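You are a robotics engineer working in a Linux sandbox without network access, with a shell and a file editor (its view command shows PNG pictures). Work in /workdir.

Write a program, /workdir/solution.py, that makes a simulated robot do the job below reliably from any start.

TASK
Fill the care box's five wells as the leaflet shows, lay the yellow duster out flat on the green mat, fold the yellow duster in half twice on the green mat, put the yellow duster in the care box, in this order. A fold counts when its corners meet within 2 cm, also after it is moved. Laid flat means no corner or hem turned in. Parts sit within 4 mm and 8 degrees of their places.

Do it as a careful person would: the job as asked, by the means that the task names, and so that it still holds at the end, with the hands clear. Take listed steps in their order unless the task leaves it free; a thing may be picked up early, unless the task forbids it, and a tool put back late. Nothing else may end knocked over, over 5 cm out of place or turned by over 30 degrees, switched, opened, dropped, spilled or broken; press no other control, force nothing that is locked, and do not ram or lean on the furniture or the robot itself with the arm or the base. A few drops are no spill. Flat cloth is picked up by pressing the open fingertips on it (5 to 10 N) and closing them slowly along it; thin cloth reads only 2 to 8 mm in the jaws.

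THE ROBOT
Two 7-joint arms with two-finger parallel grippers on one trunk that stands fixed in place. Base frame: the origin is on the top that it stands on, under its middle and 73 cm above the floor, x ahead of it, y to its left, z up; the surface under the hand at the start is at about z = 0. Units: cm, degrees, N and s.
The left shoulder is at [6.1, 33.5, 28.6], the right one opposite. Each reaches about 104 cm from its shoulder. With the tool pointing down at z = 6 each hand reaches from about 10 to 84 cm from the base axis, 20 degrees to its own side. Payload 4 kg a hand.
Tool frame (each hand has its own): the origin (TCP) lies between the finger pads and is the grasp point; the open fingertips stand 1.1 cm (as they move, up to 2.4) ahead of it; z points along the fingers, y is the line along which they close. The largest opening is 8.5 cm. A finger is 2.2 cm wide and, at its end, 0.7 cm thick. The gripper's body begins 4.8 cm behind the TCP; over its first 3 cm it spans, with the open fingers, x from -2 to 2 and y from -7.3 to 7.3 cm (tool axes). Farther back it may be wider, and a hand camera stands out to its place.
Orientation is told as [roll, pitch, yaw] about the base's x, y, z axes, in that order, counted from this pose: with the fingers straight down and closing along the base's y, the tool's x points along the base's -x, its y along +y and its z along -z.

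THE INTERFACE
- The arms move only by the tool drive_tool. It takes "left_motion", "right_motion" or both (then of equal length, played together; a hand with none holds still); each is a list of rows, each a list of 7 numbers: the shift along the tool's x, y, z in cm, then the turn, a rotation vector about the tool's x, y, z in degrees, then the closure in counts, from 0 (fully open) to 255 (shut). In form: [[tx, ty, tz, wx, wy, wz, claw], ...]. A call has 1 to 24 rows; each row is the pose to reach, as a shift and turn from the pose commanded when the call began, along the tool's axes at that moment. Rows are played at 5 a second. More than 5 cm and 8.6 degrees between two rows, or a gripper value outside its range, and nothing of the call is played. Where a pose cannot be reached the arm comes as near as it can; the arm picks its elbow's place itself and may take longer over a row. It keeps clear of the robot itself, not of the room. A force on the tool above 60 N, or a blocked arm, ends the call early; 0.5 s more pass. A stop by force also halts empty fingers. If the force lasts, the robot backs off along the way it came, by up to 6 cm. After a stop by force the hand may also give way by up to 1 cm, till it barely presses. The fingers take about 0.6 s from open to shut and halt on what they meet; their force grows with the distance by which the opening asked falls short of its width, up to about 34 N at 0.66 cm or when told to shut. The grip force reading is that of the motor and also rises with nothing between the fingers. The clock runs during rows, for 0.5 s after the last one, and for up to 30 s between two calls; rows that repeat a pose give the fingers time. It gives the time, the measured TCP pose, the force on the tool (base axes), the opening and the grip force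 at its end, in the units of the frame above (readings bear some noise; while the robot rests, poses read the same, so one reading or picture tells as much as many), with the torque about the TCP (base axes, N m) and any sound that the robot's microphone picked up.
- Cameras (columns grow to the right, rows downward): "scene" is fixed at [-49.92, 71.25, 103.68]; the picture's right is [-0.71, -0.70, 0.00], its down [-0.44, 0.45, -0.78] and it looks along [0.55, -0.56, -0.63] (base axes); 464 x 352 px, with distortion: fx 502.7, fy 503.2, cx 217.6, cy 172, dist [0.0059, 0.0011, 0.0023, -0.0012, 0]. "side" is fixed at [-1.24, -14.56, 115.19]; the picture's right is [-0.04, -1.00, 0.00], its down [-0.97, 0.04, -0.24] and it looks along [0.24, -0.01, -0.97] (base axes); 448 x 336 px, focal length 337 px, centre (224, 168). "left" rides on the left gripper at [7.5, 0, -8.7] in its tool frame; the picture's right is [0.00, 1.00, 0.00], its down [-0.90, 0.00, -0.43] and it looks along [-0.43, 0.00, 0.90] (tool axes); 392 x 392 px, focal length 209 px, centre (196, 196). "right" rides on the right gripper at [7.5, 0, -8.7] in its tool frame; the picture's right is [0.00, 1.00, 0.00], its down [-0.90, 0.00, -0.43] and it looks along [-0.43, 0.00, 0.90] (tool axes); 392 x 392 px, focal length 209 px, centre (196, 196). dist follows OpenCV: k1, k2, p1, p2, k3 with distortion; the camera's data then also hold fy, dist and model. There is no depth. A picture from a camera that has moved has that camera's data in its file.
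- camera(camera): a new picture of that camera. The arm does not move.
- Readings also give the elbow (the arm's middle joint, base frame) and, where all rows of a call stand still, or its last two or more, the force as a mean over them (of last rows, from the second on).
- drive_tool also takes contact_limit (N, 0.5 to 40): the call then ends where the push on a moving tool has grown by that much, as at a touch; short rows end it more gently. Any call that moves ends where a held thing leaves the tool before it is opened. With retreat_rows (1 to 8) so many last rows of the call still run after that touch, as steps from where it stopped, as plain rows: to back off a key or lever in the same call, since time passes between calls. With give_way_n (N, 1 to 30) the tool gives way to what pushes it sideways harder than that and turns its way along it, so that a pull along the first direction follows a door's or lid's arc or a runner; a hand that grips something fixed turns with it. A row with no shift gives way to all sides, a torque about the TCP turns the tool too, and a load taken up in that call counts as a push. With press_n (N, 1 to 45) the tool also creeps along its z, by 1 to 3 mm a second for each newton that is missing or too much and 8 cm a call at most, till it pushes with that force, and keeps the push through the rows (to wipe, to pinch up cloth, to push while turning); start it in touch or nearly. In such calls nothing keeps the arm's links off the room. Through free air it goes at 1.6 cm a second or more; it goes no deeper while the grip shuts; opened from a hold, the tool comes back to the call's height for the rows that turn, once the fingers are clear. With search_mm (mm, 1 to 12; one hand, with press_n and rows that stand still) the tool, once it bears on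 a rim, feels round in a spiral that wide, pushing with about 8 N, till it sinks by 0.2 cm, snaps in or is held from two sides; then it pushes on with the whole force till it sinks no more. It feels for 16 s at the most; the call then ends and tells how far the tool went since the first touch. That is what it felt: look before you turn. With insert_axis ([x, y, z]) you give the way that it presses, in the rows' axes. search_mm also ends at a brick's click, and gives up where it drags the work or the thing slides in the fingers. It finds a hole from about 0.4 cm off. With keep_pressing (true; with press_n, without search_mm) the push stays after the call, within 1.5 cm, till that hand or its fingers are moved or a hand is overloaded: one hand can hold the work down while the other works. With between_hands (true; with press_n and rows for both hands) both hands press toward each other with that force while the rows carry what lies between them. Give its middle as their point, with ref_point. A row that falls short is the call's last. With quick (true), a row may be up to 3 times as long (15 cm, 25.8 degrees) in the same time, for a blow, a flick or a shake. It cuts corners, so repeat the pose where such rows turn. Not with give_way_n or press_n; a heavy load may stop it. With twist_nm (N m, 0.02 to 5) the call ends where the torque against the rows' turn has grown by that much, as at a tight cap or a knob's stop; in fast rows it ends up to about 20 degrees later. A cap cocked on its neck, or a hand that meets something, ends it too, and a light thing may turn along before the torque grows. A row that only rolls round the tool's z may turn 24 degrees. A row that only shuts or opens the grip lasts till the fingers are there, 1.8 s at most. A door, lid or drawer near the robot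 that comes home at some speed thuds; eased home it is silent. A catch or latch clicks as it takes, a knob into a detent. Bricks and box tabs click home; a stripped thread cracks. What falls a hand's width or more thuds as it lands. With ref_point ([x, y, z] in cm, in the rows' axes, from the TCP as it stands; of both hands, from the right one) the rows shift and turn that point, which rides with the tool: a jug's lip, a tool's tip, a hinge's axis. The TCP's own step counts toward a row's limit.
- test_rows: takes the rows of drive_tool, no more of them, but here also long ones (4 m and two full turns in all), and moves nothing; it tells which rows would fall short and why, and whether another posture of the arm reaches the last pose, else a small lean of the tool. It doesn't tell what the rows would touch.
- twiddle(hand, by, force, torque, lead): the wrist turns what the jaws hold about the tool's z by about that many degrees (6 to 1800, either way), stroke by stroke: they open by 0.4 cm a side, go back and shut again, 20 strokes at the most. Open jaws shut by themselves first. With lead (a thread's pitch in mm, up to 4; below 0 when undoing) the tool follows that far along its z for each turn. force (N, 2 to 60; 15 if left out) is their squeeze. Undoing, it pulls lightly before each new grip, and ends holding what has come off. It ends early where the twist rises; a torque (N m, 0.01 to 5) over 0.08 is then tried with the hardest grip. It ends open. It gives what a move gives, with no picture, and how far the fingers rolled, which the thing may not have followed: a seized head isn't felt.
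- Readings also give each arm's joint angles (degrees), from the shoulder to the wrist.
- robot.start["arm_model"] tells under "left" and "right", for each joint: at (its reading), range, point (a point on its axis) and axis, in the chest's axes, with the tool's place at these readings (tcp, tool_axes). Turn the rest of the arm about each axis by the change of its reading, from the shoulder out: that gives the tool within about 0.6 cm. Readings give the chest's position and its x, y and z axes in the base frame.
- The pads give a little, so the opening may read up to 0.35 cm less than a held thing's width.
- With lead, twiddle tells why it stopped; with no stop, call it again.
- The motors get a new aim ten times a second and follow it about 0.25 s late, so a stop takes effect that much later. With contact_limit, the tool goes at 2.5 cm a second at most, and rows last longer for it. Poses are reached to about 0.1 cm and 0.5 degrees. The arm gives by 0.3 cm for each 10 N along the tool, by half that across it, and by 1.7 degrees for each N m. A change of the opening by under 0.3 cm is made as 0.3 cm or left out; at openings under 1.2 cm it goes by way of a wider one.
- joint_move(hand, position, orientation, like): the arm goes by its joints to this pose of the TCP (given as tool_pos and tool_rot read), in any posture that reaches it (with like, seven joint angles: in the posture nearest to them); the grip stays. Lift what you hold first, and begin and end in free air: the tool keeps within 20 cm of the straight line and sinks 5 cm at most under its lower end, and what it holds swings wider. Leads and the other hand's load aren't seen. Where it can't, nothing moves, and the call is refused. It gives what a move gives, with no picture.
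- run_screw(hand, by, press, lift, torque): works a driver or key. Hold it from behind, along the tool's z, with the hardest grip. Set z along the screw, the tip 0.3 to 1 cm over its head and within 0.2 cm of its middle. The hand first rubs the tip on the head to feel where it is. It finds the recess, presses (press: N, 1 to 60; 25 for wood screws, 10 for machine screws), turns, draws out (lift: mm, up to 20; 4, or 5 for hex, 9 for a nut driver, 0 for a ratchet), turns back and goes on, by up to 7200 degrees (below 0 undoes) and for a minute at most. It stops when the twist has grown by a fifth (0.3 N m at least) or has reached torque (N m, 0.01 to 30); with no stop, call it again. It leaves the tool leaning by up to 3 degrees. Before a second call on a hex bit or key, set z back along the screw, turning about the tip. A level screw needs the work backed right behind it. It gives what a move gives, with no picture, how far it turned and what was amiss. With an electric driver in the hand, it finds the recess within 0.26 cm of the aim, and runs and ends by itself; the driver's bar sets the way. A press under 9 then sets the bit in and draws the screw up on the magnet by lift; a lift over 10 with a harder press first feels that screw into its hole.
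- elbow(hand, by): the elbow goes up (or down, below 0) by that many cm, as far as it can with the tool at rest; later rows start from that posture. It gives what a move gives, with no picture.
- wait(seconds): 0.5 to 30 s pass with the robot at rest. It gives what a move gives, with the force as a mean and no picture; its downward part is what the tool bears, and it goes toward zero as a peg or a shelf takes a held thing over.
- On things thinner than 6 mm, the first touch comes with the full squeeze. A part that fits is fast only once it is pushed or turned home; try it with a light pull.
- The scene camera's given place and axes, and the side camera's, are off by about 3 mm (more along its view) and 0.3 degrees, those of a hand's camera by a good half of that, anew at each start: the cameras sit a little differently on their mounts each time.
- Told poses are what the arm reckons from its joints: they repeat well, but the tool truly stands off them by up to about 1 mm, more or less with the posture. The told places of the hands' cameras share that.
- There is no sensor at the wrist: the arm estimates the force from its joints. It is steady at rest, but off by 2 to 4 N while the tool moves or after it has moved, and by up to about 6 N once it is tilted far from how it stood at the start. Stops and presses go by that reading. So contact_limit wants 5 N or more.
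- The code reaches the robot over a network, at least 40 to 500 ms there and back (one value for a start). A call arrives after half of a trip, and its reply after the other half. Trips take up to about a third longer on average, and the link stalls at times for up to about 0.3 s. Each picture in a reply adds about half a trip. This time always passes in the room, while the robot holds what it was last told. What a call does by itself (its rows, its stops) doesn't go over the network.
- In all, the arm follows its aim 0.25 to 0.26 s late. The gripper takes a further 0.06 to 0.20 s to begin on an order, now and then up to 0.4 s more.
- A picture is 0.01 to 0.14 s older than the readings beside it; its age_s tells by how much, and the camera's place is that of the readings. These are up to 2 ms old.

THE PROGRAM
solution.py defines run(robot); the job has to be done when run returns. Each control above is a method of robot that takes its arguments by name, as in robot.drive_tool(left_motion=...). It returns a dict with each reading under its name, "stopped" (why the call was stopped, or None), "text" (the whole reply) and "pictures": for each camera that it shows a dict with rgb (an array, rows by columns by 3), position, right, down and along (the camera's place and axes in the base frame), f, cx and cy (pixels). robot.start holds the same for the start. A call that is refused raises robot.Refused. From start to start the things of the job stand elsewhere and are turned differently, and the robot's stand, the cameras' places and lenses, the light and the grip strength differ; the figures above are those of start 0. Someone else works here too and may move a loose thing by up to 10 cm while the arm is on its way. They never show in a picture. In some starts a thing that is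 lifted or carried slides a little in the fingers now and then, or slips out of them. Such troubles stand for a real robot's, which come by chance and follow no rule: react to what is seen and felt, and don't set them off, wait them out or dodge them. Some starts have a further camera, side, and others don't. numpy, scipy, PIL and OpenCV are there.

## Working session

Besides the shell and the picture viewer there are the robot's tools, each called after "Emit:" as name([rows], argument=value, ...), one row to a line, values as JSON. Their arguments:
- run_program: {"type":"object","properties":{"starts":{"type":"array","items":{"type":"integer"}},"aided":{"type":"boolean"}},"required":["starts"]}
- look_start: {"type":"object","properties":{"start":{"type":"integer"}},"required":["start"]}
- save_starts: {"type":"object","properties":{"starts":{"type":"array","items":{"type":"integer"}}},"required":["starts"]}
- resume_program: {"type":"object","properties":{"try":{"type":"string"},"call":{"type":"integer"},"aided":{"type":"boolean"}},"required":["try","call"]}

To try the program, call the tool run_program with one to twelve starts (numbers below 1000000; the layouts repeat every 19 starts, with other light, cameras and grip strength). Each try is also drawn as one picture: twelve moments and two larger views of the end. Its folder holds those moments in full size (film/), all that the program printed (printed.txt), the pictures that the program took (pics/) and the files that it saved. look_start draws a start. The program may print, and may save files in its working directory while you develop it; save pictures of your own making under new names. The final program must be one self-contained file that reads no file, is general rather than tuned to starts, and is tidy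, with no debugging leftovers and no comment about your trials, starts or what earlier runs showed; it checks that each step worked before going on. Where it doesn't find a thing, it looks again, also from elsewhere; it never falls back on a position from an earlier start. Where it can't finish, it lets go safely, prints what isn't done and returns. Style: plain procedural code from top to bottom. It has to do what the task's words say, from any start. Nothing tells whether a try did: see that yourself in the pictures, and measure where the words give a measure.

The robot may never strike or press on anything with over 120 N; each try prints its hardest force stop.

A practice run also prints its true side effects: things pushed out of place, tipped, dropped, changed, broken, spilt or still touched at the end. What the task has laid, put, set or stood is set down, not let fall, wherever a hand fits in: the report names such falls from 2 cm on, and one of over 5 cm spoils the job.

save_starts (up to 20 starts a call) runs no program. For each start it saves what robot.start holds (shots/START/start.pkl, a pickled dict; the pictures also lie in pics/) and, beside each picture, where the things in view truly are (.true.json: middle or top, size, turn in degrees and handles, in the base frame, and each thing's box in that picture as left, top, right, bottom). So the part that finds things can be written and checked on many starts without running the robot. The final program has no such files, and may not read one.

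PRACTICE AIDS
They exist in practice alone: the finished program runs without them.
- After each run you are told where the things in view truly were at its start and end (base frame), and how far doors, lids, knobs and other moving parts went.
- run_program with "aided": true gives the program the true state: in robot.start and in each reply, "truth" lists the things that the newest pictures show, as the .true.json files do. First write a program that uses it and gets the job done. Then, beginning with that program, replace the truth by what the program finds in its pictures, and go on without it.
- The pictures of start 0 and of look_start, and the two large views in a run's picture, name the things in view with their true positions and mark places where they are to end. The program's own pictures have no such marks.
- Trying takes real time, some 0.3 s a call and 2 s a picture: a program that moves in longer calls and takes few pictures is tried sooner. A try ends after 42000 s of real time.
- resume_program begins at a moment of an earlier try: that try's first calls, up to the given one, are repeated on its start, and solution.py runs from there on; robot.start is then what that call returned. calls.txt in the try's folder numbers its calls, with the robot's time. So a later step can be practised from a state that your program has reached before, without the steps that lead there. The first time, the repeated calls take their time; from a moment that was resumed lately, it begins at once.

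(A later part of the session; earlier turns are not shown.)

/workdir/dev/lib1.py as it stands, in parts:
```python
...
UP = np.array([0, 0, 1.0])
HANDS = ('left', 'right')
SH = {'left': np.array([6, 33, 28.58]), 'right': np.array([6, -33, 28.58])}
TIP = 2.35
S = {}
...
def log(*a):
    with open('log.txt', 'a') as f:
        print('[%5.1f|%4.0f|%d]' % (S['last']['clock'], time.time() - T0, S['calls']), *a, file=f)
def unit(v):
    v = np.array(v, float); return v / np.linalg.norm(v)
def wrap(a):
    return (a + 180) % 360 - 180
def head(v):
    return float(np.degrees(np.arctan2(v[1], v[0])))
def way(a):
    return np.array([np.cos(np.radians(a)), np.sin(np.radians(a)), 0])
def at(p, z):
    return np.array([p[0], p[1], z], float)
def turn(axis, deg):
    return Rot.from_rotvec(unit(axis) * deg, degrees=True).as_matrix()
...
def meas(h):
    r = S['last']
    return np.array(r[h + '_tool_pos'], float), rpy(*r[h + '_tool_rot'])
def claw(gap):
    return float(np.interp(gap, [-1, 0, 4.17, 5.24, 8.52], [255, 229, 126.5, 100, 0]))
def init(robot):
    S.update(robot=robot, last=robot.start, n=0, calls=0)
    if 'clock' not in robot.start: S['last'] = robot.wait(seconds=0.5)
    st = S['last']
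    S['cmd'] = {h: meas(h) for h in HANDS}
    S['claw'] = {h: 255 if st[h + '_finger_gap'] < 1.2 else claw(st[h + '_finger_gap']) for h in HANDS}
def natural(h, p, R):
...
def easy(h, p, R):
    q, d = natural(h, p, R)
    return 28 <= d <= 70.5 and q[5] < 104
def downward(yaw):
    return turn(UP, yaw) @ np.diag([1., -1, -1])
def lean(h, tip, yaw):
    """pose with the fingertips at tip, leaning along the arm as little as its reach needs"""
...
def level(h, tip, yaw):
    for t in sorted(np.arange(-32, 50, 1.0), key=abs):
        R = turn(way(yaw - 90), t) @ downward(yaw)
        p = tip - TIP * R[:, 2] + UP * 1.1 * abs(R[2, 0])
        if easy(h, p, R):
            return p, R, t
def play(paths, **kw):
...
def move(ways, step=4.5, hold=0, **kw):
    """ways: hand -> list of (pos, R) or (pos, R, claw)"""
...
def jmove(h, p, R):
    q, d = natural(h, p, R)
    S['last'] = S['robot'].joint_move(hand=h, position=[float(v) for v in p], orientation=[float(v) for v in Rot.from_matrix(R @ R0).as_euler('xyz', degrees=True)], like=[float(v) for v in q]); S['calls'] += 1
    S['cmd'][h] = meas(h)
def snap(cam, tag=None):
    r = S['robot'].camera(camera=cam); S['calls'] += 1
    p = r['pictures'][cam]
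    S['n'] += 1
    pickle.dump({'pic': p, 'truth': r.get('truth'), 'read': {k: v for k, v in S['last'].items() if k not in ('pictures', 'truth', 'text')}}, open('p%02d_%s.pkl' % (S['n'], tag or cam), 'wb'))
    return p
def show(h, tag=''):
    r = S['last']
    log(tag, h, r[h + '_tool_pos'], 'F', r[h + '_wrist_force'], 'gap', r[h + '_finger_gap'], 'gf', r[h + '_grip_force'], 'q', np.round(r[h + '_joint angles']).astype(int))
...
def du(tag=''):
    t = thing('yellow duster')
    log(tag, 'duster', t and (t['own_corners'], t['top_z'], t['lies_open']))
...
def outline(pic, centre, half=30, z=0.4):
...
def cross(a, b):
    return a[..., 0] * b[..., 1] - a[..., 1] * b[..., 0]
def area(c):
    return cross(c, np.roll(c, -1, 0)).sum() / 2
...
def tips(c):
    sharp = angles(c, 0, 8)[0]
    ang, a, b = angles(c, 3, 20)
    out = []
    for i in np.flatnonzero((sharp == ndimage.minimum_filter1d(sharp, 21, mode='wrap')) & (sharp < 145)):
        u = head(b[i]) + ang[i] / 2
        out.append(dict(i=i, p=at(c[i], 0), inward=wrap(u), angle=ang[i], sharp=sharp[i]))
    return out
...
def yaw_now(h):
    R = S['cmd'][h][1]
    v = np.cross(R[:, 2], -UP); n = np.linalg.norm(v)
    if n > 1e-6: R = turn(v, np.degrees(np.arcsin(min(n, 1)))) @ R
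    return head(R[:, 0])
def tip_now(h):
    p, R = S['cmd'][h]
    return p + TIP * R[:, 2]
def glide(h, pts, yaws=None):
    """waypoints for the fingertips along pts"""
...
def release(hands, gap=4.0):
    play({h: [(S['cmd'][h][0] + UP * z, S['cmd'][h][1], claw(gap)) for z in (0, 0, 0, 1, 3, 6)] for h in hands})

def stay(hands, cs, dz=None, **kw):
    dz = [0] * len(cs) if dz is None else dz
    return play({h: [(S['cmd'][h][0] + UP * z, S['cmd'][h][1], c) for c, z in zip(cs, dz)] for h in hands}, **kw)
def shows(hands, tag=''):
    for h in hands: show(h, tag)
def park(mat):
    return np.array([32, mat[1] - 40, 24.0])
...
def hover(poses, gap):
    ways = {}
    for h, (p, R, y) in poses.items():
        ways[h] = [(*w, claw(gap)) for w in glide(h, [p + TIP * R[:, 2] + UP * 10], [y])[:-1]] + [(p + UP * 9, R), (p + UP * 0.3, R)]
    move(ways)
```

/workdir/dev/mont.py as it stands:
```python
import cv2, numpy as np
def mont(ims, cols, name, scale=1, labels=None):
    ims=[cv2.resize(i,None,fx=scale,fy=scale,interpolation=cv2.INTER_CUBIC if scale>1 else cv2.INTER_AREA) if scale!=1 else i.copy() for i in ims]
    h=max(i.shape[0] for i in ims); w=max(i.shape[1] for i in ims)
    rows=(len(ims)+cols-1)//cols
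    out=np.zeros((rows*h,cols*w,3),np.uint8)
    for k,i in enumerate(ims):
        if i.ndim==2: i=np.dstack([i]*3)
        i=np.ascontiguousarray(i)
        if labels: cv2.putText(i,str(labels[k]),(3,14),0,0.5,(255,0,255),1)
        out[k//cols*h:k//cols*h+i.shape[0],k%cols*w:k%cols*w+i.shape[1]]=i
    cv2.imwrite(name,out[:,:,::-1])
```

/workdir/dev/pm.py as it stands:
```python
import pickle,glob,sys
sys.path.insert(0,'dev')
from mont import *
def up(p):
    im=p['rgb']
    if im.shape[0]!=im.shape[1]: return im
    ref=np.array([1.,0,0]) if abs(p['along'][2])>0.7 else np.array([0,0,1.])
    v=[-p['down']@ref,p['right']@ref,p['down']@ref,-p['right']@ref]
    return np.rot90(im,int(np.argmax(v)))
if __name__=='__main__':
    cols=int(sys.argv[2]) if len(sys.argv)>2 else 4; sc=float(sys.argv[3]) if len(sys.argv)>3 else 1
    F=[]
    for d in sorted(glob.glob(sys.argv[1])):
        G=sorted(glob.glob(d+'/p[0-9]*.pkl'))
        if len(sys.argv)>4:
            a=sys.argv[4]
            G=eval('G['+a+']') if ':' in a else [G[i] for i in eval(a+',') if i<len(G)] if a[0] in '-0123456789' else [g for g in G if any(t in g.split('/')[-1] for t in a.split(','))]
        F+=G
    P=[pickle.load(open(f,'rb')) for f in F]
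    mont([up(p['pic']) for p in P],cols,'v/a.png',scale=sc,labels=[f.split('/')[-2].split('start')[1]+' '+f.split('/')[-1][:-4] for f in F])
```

```bash
cd /workdir; cat > dev/c1.py <<'EOF'
SIDE = 31.2
def eye_pose(h, centre, height, yaw=0):
    for dz in range(0, 30, 2):
        for pitch in (8, 14, 20, 26, 32):
            R = turn(way(yaw - 90), pitch) @ downward(yaw)
            z = height - dz
            p = at(centre, z) - way(yaw) * z * np.tan(np.radians(pitch - 8)) - R @ [7.5, 0, -8.7]
            if easy(h, p, R):
                return p, R
def askew(h):
    q = natural(h, *meas(h))[0]
    return np.abs(wrap(q - S['last'][h + '_joint angles'])).max()
def travel(goals):
    """free-air moves to poses, hands open"""
    ways = {}
    for h, (p, R) in goals.items():
        y = yaw_of(R); tip = p + TIP * R[:, 2]; cur = tip_now(h)
        up = [at(cur, max(cur[2], min(tip[2], 14)))]
        ways[h] = [(*w, 0) for w in glide(h, up + [tip], [yaw_now(h), y])[3:-1]] + [(p, R, 0)]
    move(ways)
def yaw_of(R):
    v = np.cross(R[:, 2], -UP); n = np.linalg.norm(v)
    if n > 1e-6: R = turn(v, np.degrees(np.arcsin(min(n, 1)))) @ R
    return head(R[:, 0])
def look(mat, tag, centre=None, z=52):
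    centre = mat if centre is None else centre
    pose = eye_pose('left', centre, z)
    travel({'left': pose, 'right': lean('right', park(mat), 30)})
    if askew('left') > 60: show('left', 'ASKEW'); jmove('left', *pose)
    if askew('right') > 60: show('right', 'ASKEW'); jmove('right', *lean('right', park(mat), 30))
    c = outline(snap('left', tag), centre, 34)
    T = tips(c); du(tag)
    log('area %.0f' % area(c), [(t['p'][:2].round(1).tolist(), int(t['angle']), int(t['sharp'])) for t in T])
    return c, T
def grip_pose(h, tip, closing, spin=0, strict=1):
    """pose for a pinch whose jaws close along the heading closing, or as near to it as the arm allows"""
    best = None
    az = head(tip - SH[h])
    for dy in range(-90, 91, 10):
        for y in (closing + 90 + dy, closing - 90 + dy):
            y = az + wrap(y - az)
            lv = level(h, tip, y)
            if lv:
                cost = strict * abs(dy) + abs(lv[2]) * 1.2 + 2 * max(0, abs(y - az) - 110) + 2 * max(0, abs(y + spin - az) - 110) + 0.05 * abs(y - az)
                if best is None or cost < best[0]: best = (cost, lv[0], lv[1], y, lv[2], dy)
    log('grip pose', h, tip, 'yaw %.0f tilt %.0f dev %.0f' % best[3:])
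    return best[1:4]
def pinch(poses, gap=4.2, force=7):
    """returns the hands that hold cloth after a short lift"""
    hover(poses, gap)
    cs = [claw(gap)] * 3 + list(np.linspace(claw(gap), 255, 7)[1:]) + [255] * 2
    r = stay(poses, cs, press_n=force)
    for k in range(2):
        if r['stopped']:
            now = min(claw(r[h + '_finger_gap']) for h in poses)
            r = stay(poses, list(np.linspace(now, 255, 6)[1:]) + [255] * 2, press_n=force)
    shows(poses, 'pinch')
    S['gripped'] = {h: tip_now(h) for h in poses}
    stay(poses, [255] * 5, [0.2, 0.5, 1.2, 2.2, 2.2]); shows(poses, 'lifted')
    return [h for h in poses if S['last'][h + '_finger_gap'] > 0.1]
def grasp(spots, gap=4.2):
    """spots: hand -> (tip, closing heading, inward heading, spin, strictness)"""
    held = []
    for k in range(3):
        poses = {h: grip_pose(h, p + k * 0.9 * way(inward), closing + (0, 0, 45)[k], spin, strict) for h, (p, closing, inward, spin, strict) in spots.items() if h not in held}
        held += pinch(poses, gap + 0.5 * k)
        if len(held) == len(spots): return True
        log('MISSED', k, held)
    release(held)
    return False
def swing(keys, step=4.5, hold=0, flat_end=False):
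    """keys: (middle, turn, widening) of the hands that hold the cloth"""
    g = S['hold']; ways = {}
    mid = np.mean([p for p, y in g.values()], 0)
    for h, (p, y) in g.items():
        arm = at(p - mid, 0); n = np.linalg.norm(arm)
        pts = [m + (turn(UP, t) @ arm * (1 + e / 2 / n) if n > 1 else 0) for m, t, e in keys]
        ways[h] = glide(h, pts, [y + t for m, t, e in keys])
        if flat_end:
            lv = level(h, pts[-1], y + keys[-1][1])
            if lv: ways[h][-1] = lv[:2]
    r = move(ways, step=step, hold=hold)
    if r['stopped']:
        shows(g, 'lost')
    return r
def note(hands):
    S['hold'] = {h: (tip_now(h), yaw_now(h)) for h in hands}
    return at(np.mean([p for p, y in S['hold'].values()], 0), 0)
def iron(hands, out, gap=4.6):
    """set the fingertips down and open them along the mat, which smooths the pinched ridge"""
    play({h: [(at(S['cmd'][h][0], level(h, at(tip_now(h), 0.5), yaw_now(h))[0][2]), S['cmd'][h][1], 255)] * 2 for h in hands})
    gaps = [0, 0] + list(np.linspace(0, gap, 6)[1:]) + [gap]
    play({h: [(S['cmd'][h][0] + out * g * 0.4, S['cmd'][h][1], claw(g) if g else 255) for g in gaps] for h in hands}, press_n=5)
    shows(hands, 'ironed')
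    stay(hands, [claw(gap)] * 3, [1, 3, 7])
def spread(a, b, centre, mat, clean):
    """a, b: tips"""
    if abs(wrap(90 - head(a['p'] - b['p']))) > 90: a, b = b, a
    spin = wrap(90 - head(a['p'] - b['p']))
    e = unit(a['p'] - b['p']); n = np.cross(e, UP); ahead = n @ (a['p'] - centre) > 0
    out = n if ahead else -n
    final = clean and ahead
    if clean:
        spots = {h: (at(t['p'] - 2.5 * out - s * 1.7 * e, 0.3), head(out), head(-out - s * e), spin, 3 if final else 0.3) for h, t, s in (('left', a, 1), ('right', b, -1))}
    else:
        spots = {h: (at(t['p'] + 2.6 * way(t['inward']), 0.3), t['inward'] + 90, t['inward'], spin, 1) for h, t in (('left', a), ('right', b))}
    if not grasp(spots): return None
    m0 = note(HANDS); w = np.linalg.norm(tip_now('left') - tip_now('right'))
    d = 1 if final else -1
    y = mat[1] - 1 + max(0, w - 28) / 2
    x0, x1 = (mat[0] - 20, mat[0] + 15) if final else (mat[0] + 26, mat[0] + 26 - 39)
    top = np.array([x0, y, 32 if clean else 34])
    log('spread w %.1f spin %.0f final %d' % (w, spin, final))
    swing([(at(m0, 8), 0, 0), (at(.7 * m0 + .3 * top, 25), .3 * spin, 0), (at(.3 * m0 + .7 * top, 34), .7 * spin, 0), (top, spin, 0.3)], hold=2); du('curtain'); shows(HANDS)
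    snap('left', 'curt')
    swing([(np.array([x0 + (x1 - x0) * f, y, z]), spin, .3) for f, z in ((.25, 26), (.8, 6), (.98, 2), (1, 1.2))], step=3.5, flat_end=final); du('laid'); shows(HANDS)
    if final:
        iron(HANDS, way(0))
    else:
        release(HANDS)
    return np.array([x1, y, 0]), d, w
def square(c):
    (x, y), (w, h), a = cv2.minAreaRect(c.astype(np.float32))
    a = (a + 45) % 90 - 45
    u, v = way(a), way(a + 90)
    su, sv = c @ u[:2], c @ v[:2]
    return (su.max() + su.min()) / 2 * u + (sv.max() + sv.min()) / 2 * v, a, np.ptp(su), np.ptp(sv)
def fold_one(c, mat):
    m, a, lx, ly = square(c); log('square', m, a, lx, ly)
    spots = {h: (at(m + s * (ly / 2 - 2.6) * way(a + 90), .3), a, a - s * 90, -a, 5) for h, s in (('left', 1), ('right', -1))}
    if not grasp(spots): return
    m0 = note(HANDS); du('ridge'); snap('left', 'ridge')
    x1 = mat[0] + 4.6 + 5.5; y = mat[1] - 2
    swing([(at(m0, 12), 0, 0), (np.array([x1 - 23, y, 17]), -a, .2)], hold=2); du('hang'); snap('left', 'hang')
    swing([(np.array([x1 - dx, y, z]), -a, .2) for dx, z in ((15, 12), (3, 2.5), (0, 1.2))], step=3); du('laid'); shows(HANDS)
    release(HANDS, 5)
def fold_two(c, mat):
    m, a, lx, ly = square(c); log('square', m, a, lx, ly)
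    if not grasp({'left': (at(m, .5), a + 90, a, -a, 5)}, 4.6): return
    m0 = note(['left']); du('ridge'); snap('left', 'ridge')
    y1 = mat[1] - 14; x = mat[0] + 4.6
    swing([(at(m0, 12), 0, 0), (np.array([x, y1 + 23, 17]), -a, 0)], hold=2); du('hang'); snap('left', 'hang'); snap('scene')
    swing([(np.array([x, y1 + dy, z]), -a, 0) for dy, z in ((15, 12), (3, 3), (0, 1.6))], step=3); du('laid'); show('left')
    release(['left'], 5)
def stow(c, mat):
    m, a, lx, ly = square(c); log('square', m, a, lx, ly)
    box = mat + [4.6, -37, 0]
    travel({'left': lean('left', at(mat + [0, 15, 0], 30), 0)})
    if not grasp({'right': (at(m - (ly / 2 - 2.6) * way(a + 90), .8), a + 90, a + 90, -a, 5)}, 4.6): return
    m0 = note(['right']); du('ridge'); snap('right', 'ridge')
    swing([(at(m0 + [0, -2, 0], 7), 0, 0), (at(box + [0, 10, 0], 9), -a, 0), (at(box, 8), -a, 0), (at(box + [0, -5, 0], 4), -a, 0), (at(box + [0, -6.5, 0], 2.4), -a, 0)], step=2.5); du('inbox'); snap('right', 'inbox')
    release(['right'], 5)
    travel({'right': eye_pose('right', box, 35)}); snap('right', 'end'); du('end')
EOF
cat > dev/e6.py <<'EOF'
def run(robot):
    init(robot)
    mat = np.array([39.5, 13.5, 0])
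    c, T = look(mat, 'a')
    for k in range(2):
        near = [min(T, key=lambda t: (1 if k == 0 else -1) * t['p'][0] + s * t['p'][1]) for s in (1, -1)]
        spread(*near, at(c.mean(0), 0), mat, True)
        c, T = look(mat, 'spread%d' % k, mat + [0, 0, 0])
    fold_one(c, mat); c, T = look(mat, 'fold1', z=42)
    fold_two(c, mat); c, T = look(mat, 'fold2', mat + [4, -8, 0], z=35)
    stow(c, mat)
EOF
cat dev/lib1.py dev/c1.py dev/e6.py > solution.py; python3 dev/mock.py 7 && cut -c1-200 /tmp/mock/log.txt | grep -v duster | head -80
```

```text
7 done 194.10000000000005
[  5.5|   0|1] ASKEW left [33.28, 13.5, 42.34] F [0.0, 0.0, 0.0] gap 8.5 gf 0.1 q [ -5  14 -33  96   8  72 151]
[ 13.5|   0|2] ASKEW right [32.0, -26.5, 26.35] F [0.0, 0.0, 0.0] gap 8.5 gf 0.0 q [ -5  22 -41  96  16  68 139]
[ 21.5|   0|4] area 897 [([23.3, 0.2], 90, 103), ([52.7, -2.7], 90, 98), ([55.7, 26.7], 89, 99), ([26.3, 29.7], 90, 104)]
[ 21.5|   0|4] grip pose left [28.6 27.8  0.3] yaw -76 tilt -14 dev 20
[ 21.5|   0|4] grip pose right [26.   1.7  0.3] yaw 84 tilt 0 dev 0
[ 28.6|   0|6] pinch left [28.78, 27.22, 3.15] F [0.0, 0.0, 0.0] gap 0.3 gf 0.1 q [ -5  14 -33  96   8  72 151]
[ 28.6|   0|6] pinch right [25.97, 1.68, 2.95] F [0.0, 0.0, 0.0] gap 0.3 gf 0.0 q [ -5  22 -41  96  16  68 139]
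[ 30.5|   0|7] lifted left [28.78, 27.22, 5.35] F [0.0, 0.0, 0.0] gap 0.3 gf 0.1 q [ -5  14 -33  96   8  72 151]
[ 30.5|   0|7] lifted right [25.97, 1.68, 5.15] F [0.0, 0.0, 0.0] gap 0.3 gf 0.0 q [ -5  22 -41  96  16  68 139]
[ 30.5|   0|7] spread w 26.3 spin 6 final 0
[ 34.6|   0|8]  left [65.51, 25.74, 34.55] F [0.0, 0.0, 0.0] gap 0.3 gf 0.1 q [ -5  14 -33  96   8  72 151]
[ 34.6|   0|8]  right [65.04, -1.04, 34.5] F [0.0, 0.0, 0.0] gap 0.3 gf 0.0 q [ -5  22 -41  96  16  68 139]
[ 39.0|   0|10]  left [26.89, 25.61, 3.72] F [0.0, 0.0, 0.0] gap 0.3 gf 0.1 q [ -5  14 -33  96   8  72 151]
[ 39.0|   0|10]  right [26.51, -0.79, 3.76] F [0.0, 0.0, 0.0] gap 0.3 gf 0.0 q [ -5  22 -41  96  16  68 139]
[ 44.2|   0|12] ASKEW left [33.3, 13.45, 42.54] F [0.0, 0.0, 0.0] gap 8.5 gf 0.1 q [ -5  14 -33  96   8  72 151]
[ 52.2|   0|13] ASKEW right [32.0, -26.5, 26.56] F [0.0, 0.0, 0.0] gap 8.5 gf 0.0 q [ -5  22 -41  96  16  68 139]
[ 60.2|   0|15] area 897 [([23.3, 0.2], 90, 103), ([52.7, -2.7], 90, 98), ([55.7, 26.7], 89, 99), ([26.3, 29.7], 90, 104)]
[ 60.2|   0|15] grip pose left [53.  25.3  0.3] yaw -96 tilt 0 dev 0
[ 60.2|   0|15] grip pose right [50.4 -0.7  0.3] yaw 84 tilt 0 dev 0
[ 67.7|   0|17] pinch left [53.05, 25.28, 2.95] F [0.0, 0.0, 0.0] gap 0.3 gf 0.1 q [ -5  14 -33  96   8  72 151]
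[ 67.7|   0|17] pinch right [50.4, -0.74, 2.95] F [0.0, 0.0, 0.0] gap 0.3 gf 0.0 q [ -5  22 -41  96  16  68 139]
[ 69.6|   0|18] lifted left [53.05, 25.28, 5.15] F [0.0, 0.0, 0.0] gap 0.3 gf 0.1 q [ -5  14 -33  96   8  72 151]
[ 69.6|   0|18] lifted right [50.4, -0.74, 5.15] F [0.0, 0.0, 0.0] gap 0.3 gf 0.0 q [ -5  22 -41  96  16  68 139]
[ 69.6|   0|18] spread w 26.2 spin 6 final 1
[ 73.3|   0|19]  left [19.5, 25.73, 34.56] F [0.0, 0.0, 0.0] gap 0.3 gf 0.1 q [ -5  14 -33  96   8  72 151]
[ 73.3|   0|19]  right [19.5, -0.73, 34.56] F [0.0, 0.0, 0.0] gap 0.3 gf 0.0 q [ -5  22 -41  96  16  68 139]
[ 77.5|   0|21]  left [54.5, 25.73, 3.76] F [0.0, 0.0, 0.0] gap 0.3 gf 0.1 q [ -5  14 -33  96   8  72 151]
[ 77.5|   0|21]  right [54.5, -0.73, 3.76] F [0.0, 0.0, 0.0] gap 0.3 gf 0.0 q [ -5  22 -41  96  16  68 139]
[ 81.3|   0|23] ironed left [56.34, 25.73, 3.06] F [0.0, 0.0, 0.0] gap 4.199873484879403 gf 0.1 q [ -5  14 -33  96   8  72 151]
[ 81.3|   0|23] ironed right [56.34, -0.73, 3.06] F [0.0, 0.0, 0.0] gap 4.199873484879403 gf 0.0 q [ -5  22 -41  96  16  68 139]
[ 86.3|   0|25] ASKEW left [33.28, 13.5, 42.49] F [0.0, 0.0, 0.0] gap 8.5 gf 0.1 q [ -5  14 -33  96   8  72 151]
[ 94.3|   0|26] ASKEW right [32.0, -26.5, 26.5] F [0.0, 0.0, 0.0] gap 8.5 gf 0.0 q [ -5  22 -41  96  16  68 139]
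[102.3|   0|28] area 897 [([23.3, 0.2], 90, 103), ([52.7, -2.7], 90, 98), ([55.7, 26.7], 89, 99), ([26.3, 29.7], 90, 104)]
[102.3|   0|28] square [39.5 13.5  0. ] -5.667266845703125 30.04261992583548 30.09057179894993
[102.3|   0|28] grip pose left [40.7 25.9  0.3] yaw -96 tilt 0 dev 0
[102.3|   0|28] grip pose right [38.2  1.1  0.3] yaw 84 tilt 0 dev 0
[109.8|   0|30] pinch left [40.7, 25.9, 2.95] F [0.0, 0.0, 0.0] gap 0.3 gf 0.1 q [ -5  14 -33  96   8  72 151]
[109.8|   0|30] pinch right [38.24, 1.13, 2.95] F [0.0, 0.0, 0.0] gap 0.3 gf 0.0 q [ -5  22 -41  96  16  68 139]
[111.7|   0|31] lifted left [40.7, 25.9, 5.15] F [0.0, 0.0, 0.0] gap 0.3 gf 0.1 q [ -5  14 -33  96   8  72 151]
[111.7|   0|31] lifted right [38.24, 1.13, 5.15] F [0.0, 0.0, 0.0] gap 0.3 gf 0.0 q [ -5  22 -41  96  16  68 139]
[118.1|   0|35]  left [49.6, 24.04, 3.76] F [0.0, 0.0, 0.0] gap 0.3 gf 0.1 q [ -5  14 -33  96   8  72 151]
[118.1|   0|35]  right [49.6, -1.05, 3.76] F [0.0, 0.0, 0.0] gap 0.3 gf 0.0 q [ -5  22 -41  96  16  68 139]
[123.7|   0|37] ASKEW left [33.28, 13.5, 32.55] F [0.0, 0.0, 0.0] gap 8.5 gf 0.1 q [ -5  14 -33  96   8  72 151]
[131.7|   0|38] ASKEW right [32.0, -26.5, 26.56] F [0.0, 0.0, 0.0] gap 8.5 gf 0.0 q [ -5  22 -41  96  16  68 139]
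[139.7|   0|40] area 891 [([52.7, -2.7], 89, 97), ([55.7, 26.7], 89, 97), ([26.2, 29.7], 89, 98), ([23.3, 0.3], 90, 98)]
[139.7|   0|40] square [39.5 13.5  0. ] -5.712272644042969 29.931863148374738 29.99201242704577
[139.7|   0|40] grip pose left [39.5 13.5  0.5] yaw -6 tilt 0 dev 0
[145.6|   0|42] pinch left [39.47, 13.51, 3.15] F [0.0, 0.0, 0.0] gap 0.3 gf 0.1 q [ -5  14 -33  96   8  72 151]
[147.5|   0|43] lifted left [39.47, 13.51, 5.35] F [0.0, 0.0, 0.0] gap 0.3 gf 0.1 q [ -5  14 -33  96   8  72 151]
[154.2|   0|48]  left [44.1, -0.5, 4.16] F [0.0, 0.0, 0.0] gap 0.3 gf 0.1 q [ -5  14 -33  96   8  72 151]
[158.2|   0|50] ASKEW left [37.28, 5.5, 25.55] F [0.0, 0.0, 0.0] gap 8.5 gf 0.1 q [ -5  14 -33  96   8  72 151]
[166.2|   0|51] ASKEW right [32.0, -26.5, 26.35] F [0.0, 0.0, 0.0] gap 8.5 gf 0.0 q [ -5  22 -41  96  16  68 139]
[174.2|   0|53] area 889 [([52.7, -2.7], 90, 97), ([55.6, 26.7], 91, 98), ([26.4, 29.7], 90, 100), ([23.3, 0.3], 89, 99)]
[174.2|   0|53] square [39.5 13.4  0. ] -5.839088439941406 29.93438692014556 29.960869997722916
[177.0|   0|54] grip pose right [38.2  1.1  0.8] yaw -6 tilt 0 dev 0
[182.8|   0|56] pinch right [38.24, 1.13, 3.45] F [0.0, 0.0, 0.0] gap 0.3 gf 0.0 q [ -5  22 -41  96  16  68 139]
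[184.7|   0|57] lifted right [38.24, 1.13, 5.65] F [0.0, 0.0, 0.0] gap 0.3 gf 0.0 q [ -5  22 -41  96  16  68 139]
```

Emit:
resume_program(try="runs/006_start7", call=34, aided=true)

```text
start 7: the program ran to its end; ended at 233 s after 54 calls; force stops 0; side effects: none; picture: runs/008_start7/film.png
truly, at the start (base frame, cm): oak oil bottle middle [13.2, -15.5, 5.3], turned -144.0 degrees; beeswax jar middle [20.5, -39.7, 2.4], turned -94.0 degrees; green touch-up pot middle [22.1, -25.7, 2.8], turned -173.0 degrees; blue touch-up pot middle [19.7, -11.7, 2.8], turned 8.0 degrees; cork block middle [36.1, -39.4, 3.5], turned -93.0 degrees; yellow duster middle [33.1, 50.7, 1.7], its own corners [[40.7, 51.5, 0.1], [32.2, 49.3, 1.0], [19.3, 51.5, 0.1], [38.0, 54.9, 1.2]], 27% lying open; green mat top [39.5, 13.5, 0.2], turned -90.0 degrees; care box top [44.1, -23.5, 0.8], turned -90.0 degrees; care box middle [41.0, -23.5, 1.8], turned -90.0 degrees; care leaflet middle [65.4, -29.0, 13.3], turned -90.0 degrees
truly, at the end (base frame, cm): oak oil bottle middle [13.2, -15.5, 5.3], turned -144.0 degrees; beeswax jar middle [20.5, -39.7, 2.4], turned -94.0 degrees; green touch-up pot middle [22.1, -25.7, 2.8], turned -173.0 degrees; blue touch-up pot middle [19.7, -11.7, 2.8], turned 8.0 degrees; cork block middle [36.1, -39.4, 3.5], turned -93.0 degrees; yellow duster middle [43.7, -24.5, 1.5], its own corners [[37.9, -15.7, 0.9], [37.8, -18.2, 0.9], [35.3, -18.1, 0.9], [37.2, -15.9, 0.9]], 28% lying open; green mat top [39.5, 13.5, 0.2], turned -90.0 degrees; care box top [44.1, -23.5, 0.8], turned -90.0 degrees; care box middle [41.0, -23.5, 1.8], turned -90.0 degrees; care leaflet middle [65.4, -29.0, 13.3], turned -90.0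 degrees
```

```bash
cd /workdir; sed -e 's/ q \[.*//' runs/008_start7/log.txt | cut -c1-220; python3 dev/pm.py 'runs/008*' 5 1
```

```text
[110.0|  10|1] ASKEW left [33.32, 13.48, 42.34] F [2.0, -1.4, 0.2] gap 8.52 gf 0.1
[115.8|  27|3] a duster ([[49.4, -0.8, 1.3], [31.7, -2.0, 0.3], [32.7, 29.2, 0.3], [49.6, 27.6, 0.6]], 2.3, 0.76)
[115.8|  27|3] area 745 [([31.9, -1.6], 88, 106), ([55.0, -0.4], 106, 103), ([53.3, 29.3], 113, 128), ([31.7, 29.0], 79, 88)]
[115.8|  27|3] grip pose left [34.2 27.3  0.3] yaw -90 tilt 0 dev 0
[115.8|  27|3] grip pose right [34.4  0.1  0.3] yaw 90 tilt 0 dev 0
[127.8| 155|5] pinch left [34.38, 27.48, 2.83] F [-1.0, 0.2, 8.5] gap 0.75 gf 4.3
[127.8| 155|5] pinch right [34.53, 0.11, 2.79] F [1.6, -0.3, 7.2] gap 0.57 gf 3.2
[129.4| 176|6] lifted left [34.24, 27.51, 4.74] F [0.6, -1.6, 1.0] gap 0.24 gf 25.4
[129.4| 176|6] lifted right [34.37, -0.0, 4.6] F [0.7, 0.1, -0.5] gap 0.24 gf 27.0
[129.4| 176|6] spread w 27.4 spin -0 final 0
[132.8| 219|7] curtain duster ([[66.7, -1.7, 4.8], [64.8, -3.1, 29.9], [64.8, 28.1, 29.3], [66.1, 27.5, 6.7]], 33.4, 0.12)
[132.8| 219|7]  left [65.31, 26.49, 34.38] F [-0.6, -0.4, 0.0] gap 0.24 gf 25.4
[132.8| 219|7]  right [65.01, -1.72, 34.09] F [0.7, 0.4, 0.5] gap 0.24 gf 26.5
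[136.6| 269|9] laid duster ([[53.4, -2.8, 0.3], [25.2, -2.1, 0.3], [27.0, 27.5, 0.3], [51.6, 28.6, 0.3]], 2.6, 0.85)
[136.6| 269|9]  left [26.85, 26.29, 3.56] F [0.7, 0.4, 4.9] gap 0.27 gf 25.2
[136.6| 269|9]  right [26.35, -1.54, 3.4] F [1.2, 0.3, 0.5] gap 0.24 gf 26.8
[142.3| 302|12] spread0 duster ([[53.4, -2.8, 0.3], [24.9, -1.7, 0.3], [26.6, 27.7, 0.3], [51.6, 28.6, 0.3]], 2.8, 0.87)
[142.3| 302|12] area 850 [([25.3, -3.5], 91, 96), ([53.1, -2.4], 87, 99), ([51.3, 28.2], 89, 96), ([25.5, 27.8], 92, 90)]
[142.3| 302|12] grip pose left [48.9 26.3  0.3] yaw -87 tilt 0 dev 0
[142.3| 302|12] grip pose right [50.5 -0.8  0.3] yaw 93 tilt 0 dev 0
[151.1| 377|14] pinch left [48.83, 26.3, 2.76] F [-0.4, -1.1, 7.0] gap 0.24 gf 27.4
[151.1| 377|14] pinch right [50.45, -0.8, 2.79] F [-0.6, 0.1, 7.1] gap 0.24 gf 26.3
[152.7| 397|15] lifted left [48.76, 26.34, 4.77] F [0.0, -2.0, 0.9] gap 0.24 gf 26.2
[152.7| 397|15] lifted right [50.34, -0.96, 4.54] F [0.9, 0.1, 1.0] gap 0.24 gf 26.9
[152.7| 397|15] spread w 27.1 spin -3 final 1
[156.1| 433|16] curtain duster ([[20.4, -3.4, 30.5], [19.5, -1.9, 5.1], [20.1, 29.0, 5.6], [20.0, 28.5, 30.3]], 33.4, 0.09)
[156.1| 433|16]  left [19.45, 26.39, 34.32] F [1.2, -1.0, 1.4] gap 0.24 gf 26.9
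[156.1| 433|16]  right [19.48, -1.31, 34.19] F [0.4, -0.6, -0.1] gap 0.24 gf 26.9
[159.7| 474|18] laid duster ([[55.9, -3.2, 0.3], [27.9, -2.0, 1.1], [28.5, 29.2, 0.3], [53.3, 28.3, 0.3]], 3.0, 0.86)
[159.7| 474|18]  left [54.42, 26.3, 3.5] F [0.2, -1.2, 2.1] gap 0.24 gf 26.7
[159.7| 474|18]  right [54.46, -1.45, 3.3] F [1.1, 0.0, -0.3] gap 0.24 gf 26.7
[162.8| 505|20] ironed left [56.32, 26.24, 2.63] F [-0.9, -0.7, 3.7] gap 4.71 gf 0.6
[162.8| 505|20] ironed right [56.2, -1.46, 2.58] F [0.6, 0.4, 1.7] gap 4.59 gf 0.1
[167.4| 521|23] spread1 duster ([[59.0, -2.9, 0.3], [27.9, -2.0, 1.1], [28.5, 29.2, 0.3], [52.8, 28.0, 0.3]], 2.3, 0.92)
[167.4| 521|23] area 907 [([27.8, -1.8], 90, 110), ([58.6, -2.4], 83, 107), ([55.5, 28.1], 94, 102), ([28.9, 28.8], 94, 112)]
[167.4| 521|23] square [43.3 13.   0. ] -1.2376861572265625 31.57376658755486 31.77476132316479
[167.4| 521|23] grip pose left [43.6 26.3  0.3] yaw -91 tilt 0 dev 0
[167.4| 521|23] grip pose right [43.  -0.3  0.3] yaw 89 tilt 0 dev 0
[175.0| 566|25] pinch left [43.63, 26.3, 2.77] F [-1.2, 0.8, 6.6] gap 0.24 gf 26.9
[175.0| 566|25] pinch right [43.2, -0.09, 2.79] F [-0.3, -1.1, 8.4] gap 0.24 gf 26.9
[176.6| 583|26] lifted left [43.57, 26.35, 4.6] F [0.2, 1.0, 1.2] gap 0.24 gf 26.8
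[176.6| 583|26] lifted right [43.01, -0.28, 4.57] F [0.3, 0.8, 0.7] gap 0.24 gf 26.5
[176.6| 583|26] ridge duster ([[56.8, -3.2, 0.3], [29.6, -2.0, 1.0], [30.0, 29.2, 0.3], [52.2, 27.9, 0.3]], 3.8, 0.83)
[179.1| 613|28] hang duster ([[26.9, -4.5, 2.5], [26.4, -3.7, 2.8], [27.0, 27.3, 3.0], [27.2, 27.0, 2.7]], 18.4, 0.07)
[181.8| 648|30] laid duster ([[35.7, -4.7, 0.7], [35.6, -3.9, 1.4], [35.4, 27.2, 0.3], [35.7, 26.9, 0.3]], 2.4, 0.49)
[181.8| 648|30]  left [49.48, 24.91, 3.29] F [-0.5, -1.7, 2.0] gap 0.24 gf 26.3
[181.8| 648|30]  right [49.55, -2.01, 3.31] F [0.2, -0.2, 0.4] gap 0.24 gf 27.1
[187.3| 676|33] fold1 duster ([[35.7, -4.7, 0.7], [35.6, -3.9, 1.4], [35.4, 27.2, 0.3], [35.7, 26.9, 0.3]], 1.6, 0.53)
[187.3| 676|33] area 503 [([35.7, -4.4], 90, 106), ([50.8, -4.8], 82, 100), ([50.8, 27.2], 86, 101), ([35.7, 26.9], 94, 110)]
[187.3| 676|33] square [43.1 11.2  0. ] 0.3951278328895569 16.077636024248676 32.47873180299974
[187.3| 676|33] grip pose left [43.1 11.2  0.5] yaw 0 tilt 0 dev 0
[197.6| 800|35] pinch left [43.15, 11.19, 2.82] F [-0.1, -0.8, 6.8] gap 0.45 gf 4.6
[199.7| 829|36] lifted left [43.04, 11.24, 4.68] F [-1.3, -1.3, 1.6] gap 0.27 gf 27.0
[199.7| 829|36] ridge duster ([[39.0, -3.5, 0.8], [38.9, -2.0, 1.4], [36.4, 25.4, 0.3], [36.5, 25.7, 0.3]], 6.0, 0.43)
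[201.8| 862|38] hang duster ([[43.9, 18.8, 0.3], [40.6, 16.3, 4.9], [39.0, 24.6, 2.1], [41.9, 23.3, 0.3]], 19.8, 0.11)
[204.5| 909|41] laid duster ([[44.1, 13.8, 0.6], [44.6, 4.0, 0.3], [39.0, 14.4, 0.3], [41.1, 14.8, 0.3]], 4.8, 0.25)
[204.5| 909|41]  left [43.95, -0.5, 3.81] F [0.3, 1.5, 2.5] gap 0.27 gf 26.8
[208.4| 945|44] fold2 duster ([[44.3, 14.3, 0.3], [44.5, 4.3, 0.3], [39.1, 15.4, 0.6], [41.2, 15.1, 0.3]], 3.3, 0.27)
[208.4| 945|44] area 260 [([36.3, -0.6], 96, 121), ([42.0, -2.0], 175, 144), ([50.8, -3.1], 88, 103), ([53.8, 12.6], 91, 98), ([39.3, 15.0], 101, 124)]
[208.4| 945|44] square [45.   6.3  0. ] -9.989822387695312 16.167877930809695 17.641212423897162
[211.3| 955|45] grip pose right [43.9  0.2  0.8] yaw -10 tilt 0 dev 0
[222.8|1154|47] pinch right [43.9, 0.09, 3.06] F [0.0, -1.4, 6.6] gap 0.69 gf 4.0
[224.4|1183|48] lifted right [43.79, -0.01, 4.9] F [-0.4, -0.2, -0.3] gap 0.27 gf 26.7
[224.4|1183|48] ridge duster ([[43.8, 13.3, 0.4], [44.2, 3.5, 0.3], [38.8, 13.6, 0.3], [40.7, 14.4, 0.3]], 5.3, 0.25)
[228.8|1260|50] inbox duster ([[37.9, -15.7, 0.9], [37.8, -18.2, 0.9], [35.3, -18.1, 0.9], [37.2, -15.9, 0.9]], 5.0, 0.25)
[233.0|1302|54] end duster ([[37.9, -15.7, 0.9], [37.8, -18.2, 0.9], [35.3, -18.1, 0.9], [37.2, -15.9, 0.9]], 3.9, 0.28)
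```

View /workdir/v/a.png

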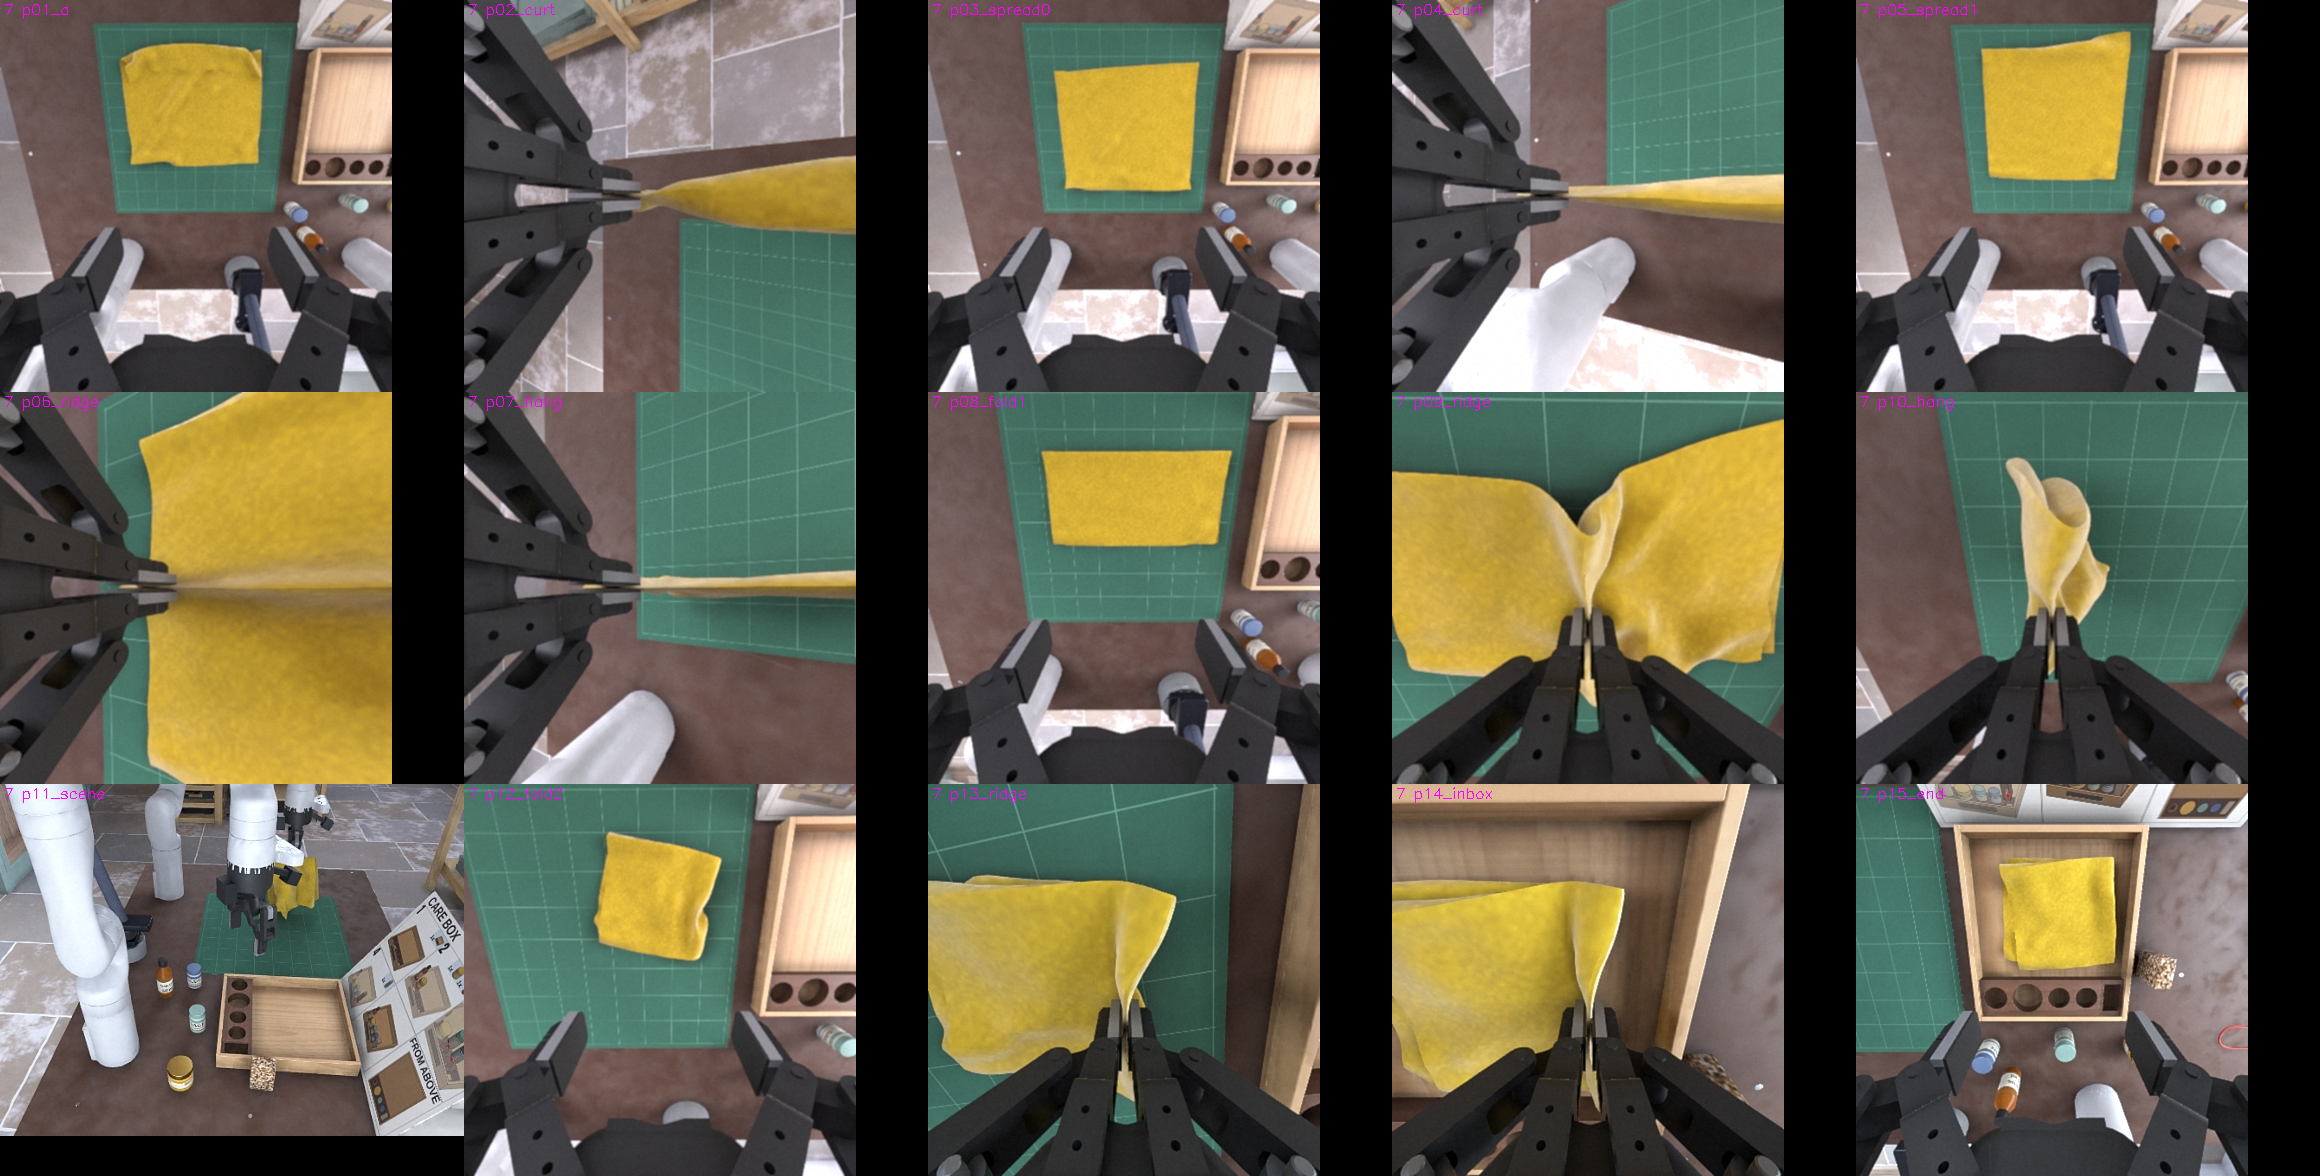

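```bash
cd /workdir; sed -n '30,75p' runs/008_start7/calls.txt | cut -c1-150; python3 - <<'EOF'
import pickle,cv2,numpy as np,sys
sys.path.insert(0,'dev')
from mont import mont
P=[pickle.load(open(f'runs/008_start7/{f}.pkl','rb'))['pic']['rgb'] for f in ('p06_ridge','p09_ridge','p13_ridge','p15_end')]
mont(P,2,'v/a.png',scale=2)
EOF
```

```text
30 99.2 s drive_tool
31 99.2 s camera
32 103.1 s drive_tool
33 106.1 s drive_tool
34 108.8 s drive_tool
35 110.0 s drive_tool
36 115.8 s joint_move
37 115.8 s camera
38 119.3 s drive_tool
39 127.8 s drive_tool
40 129.4 s drive_tool
41 132.8 s drive_tool
42 132.9 s camera
43 136.6 s drive_tool
44 139.1 s drive_tool
45 142.3 s drive_tool
46 142.4 s camera
47 145.8 s drive_tool
48 151.1 s drive_tool
49 152.7 s drive_tool
50 156.1 s drive_tool
51 156.2 s camera
52 159.7 s drive_tool
53 160.7 s drive_tool
54 162.8 s drive_tool
55 164.2 s drive_tool
56 167.4 s drive_tool
57 167.4 s camera
58 170.9 s drive_tool
59 175.0 s drive_tool
60 176.6 s drive_tool
61 176.7 s camera
62 179.1 s drive_tool
63 179.1 s camera
64 181.8 s drive_tool
65 183.9 s drive_tool
66 187.3 s drive_tool
67 187.4 s camera
68 189.6 s drive_tool
69 197.6 s drive_tool
70 199.7 s drive_tool
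71 199.8 s camera
72 201.8 s drive_tool
73 201.8 s camera
74 201.9 s camera
75 204.5 s drive_tool
```

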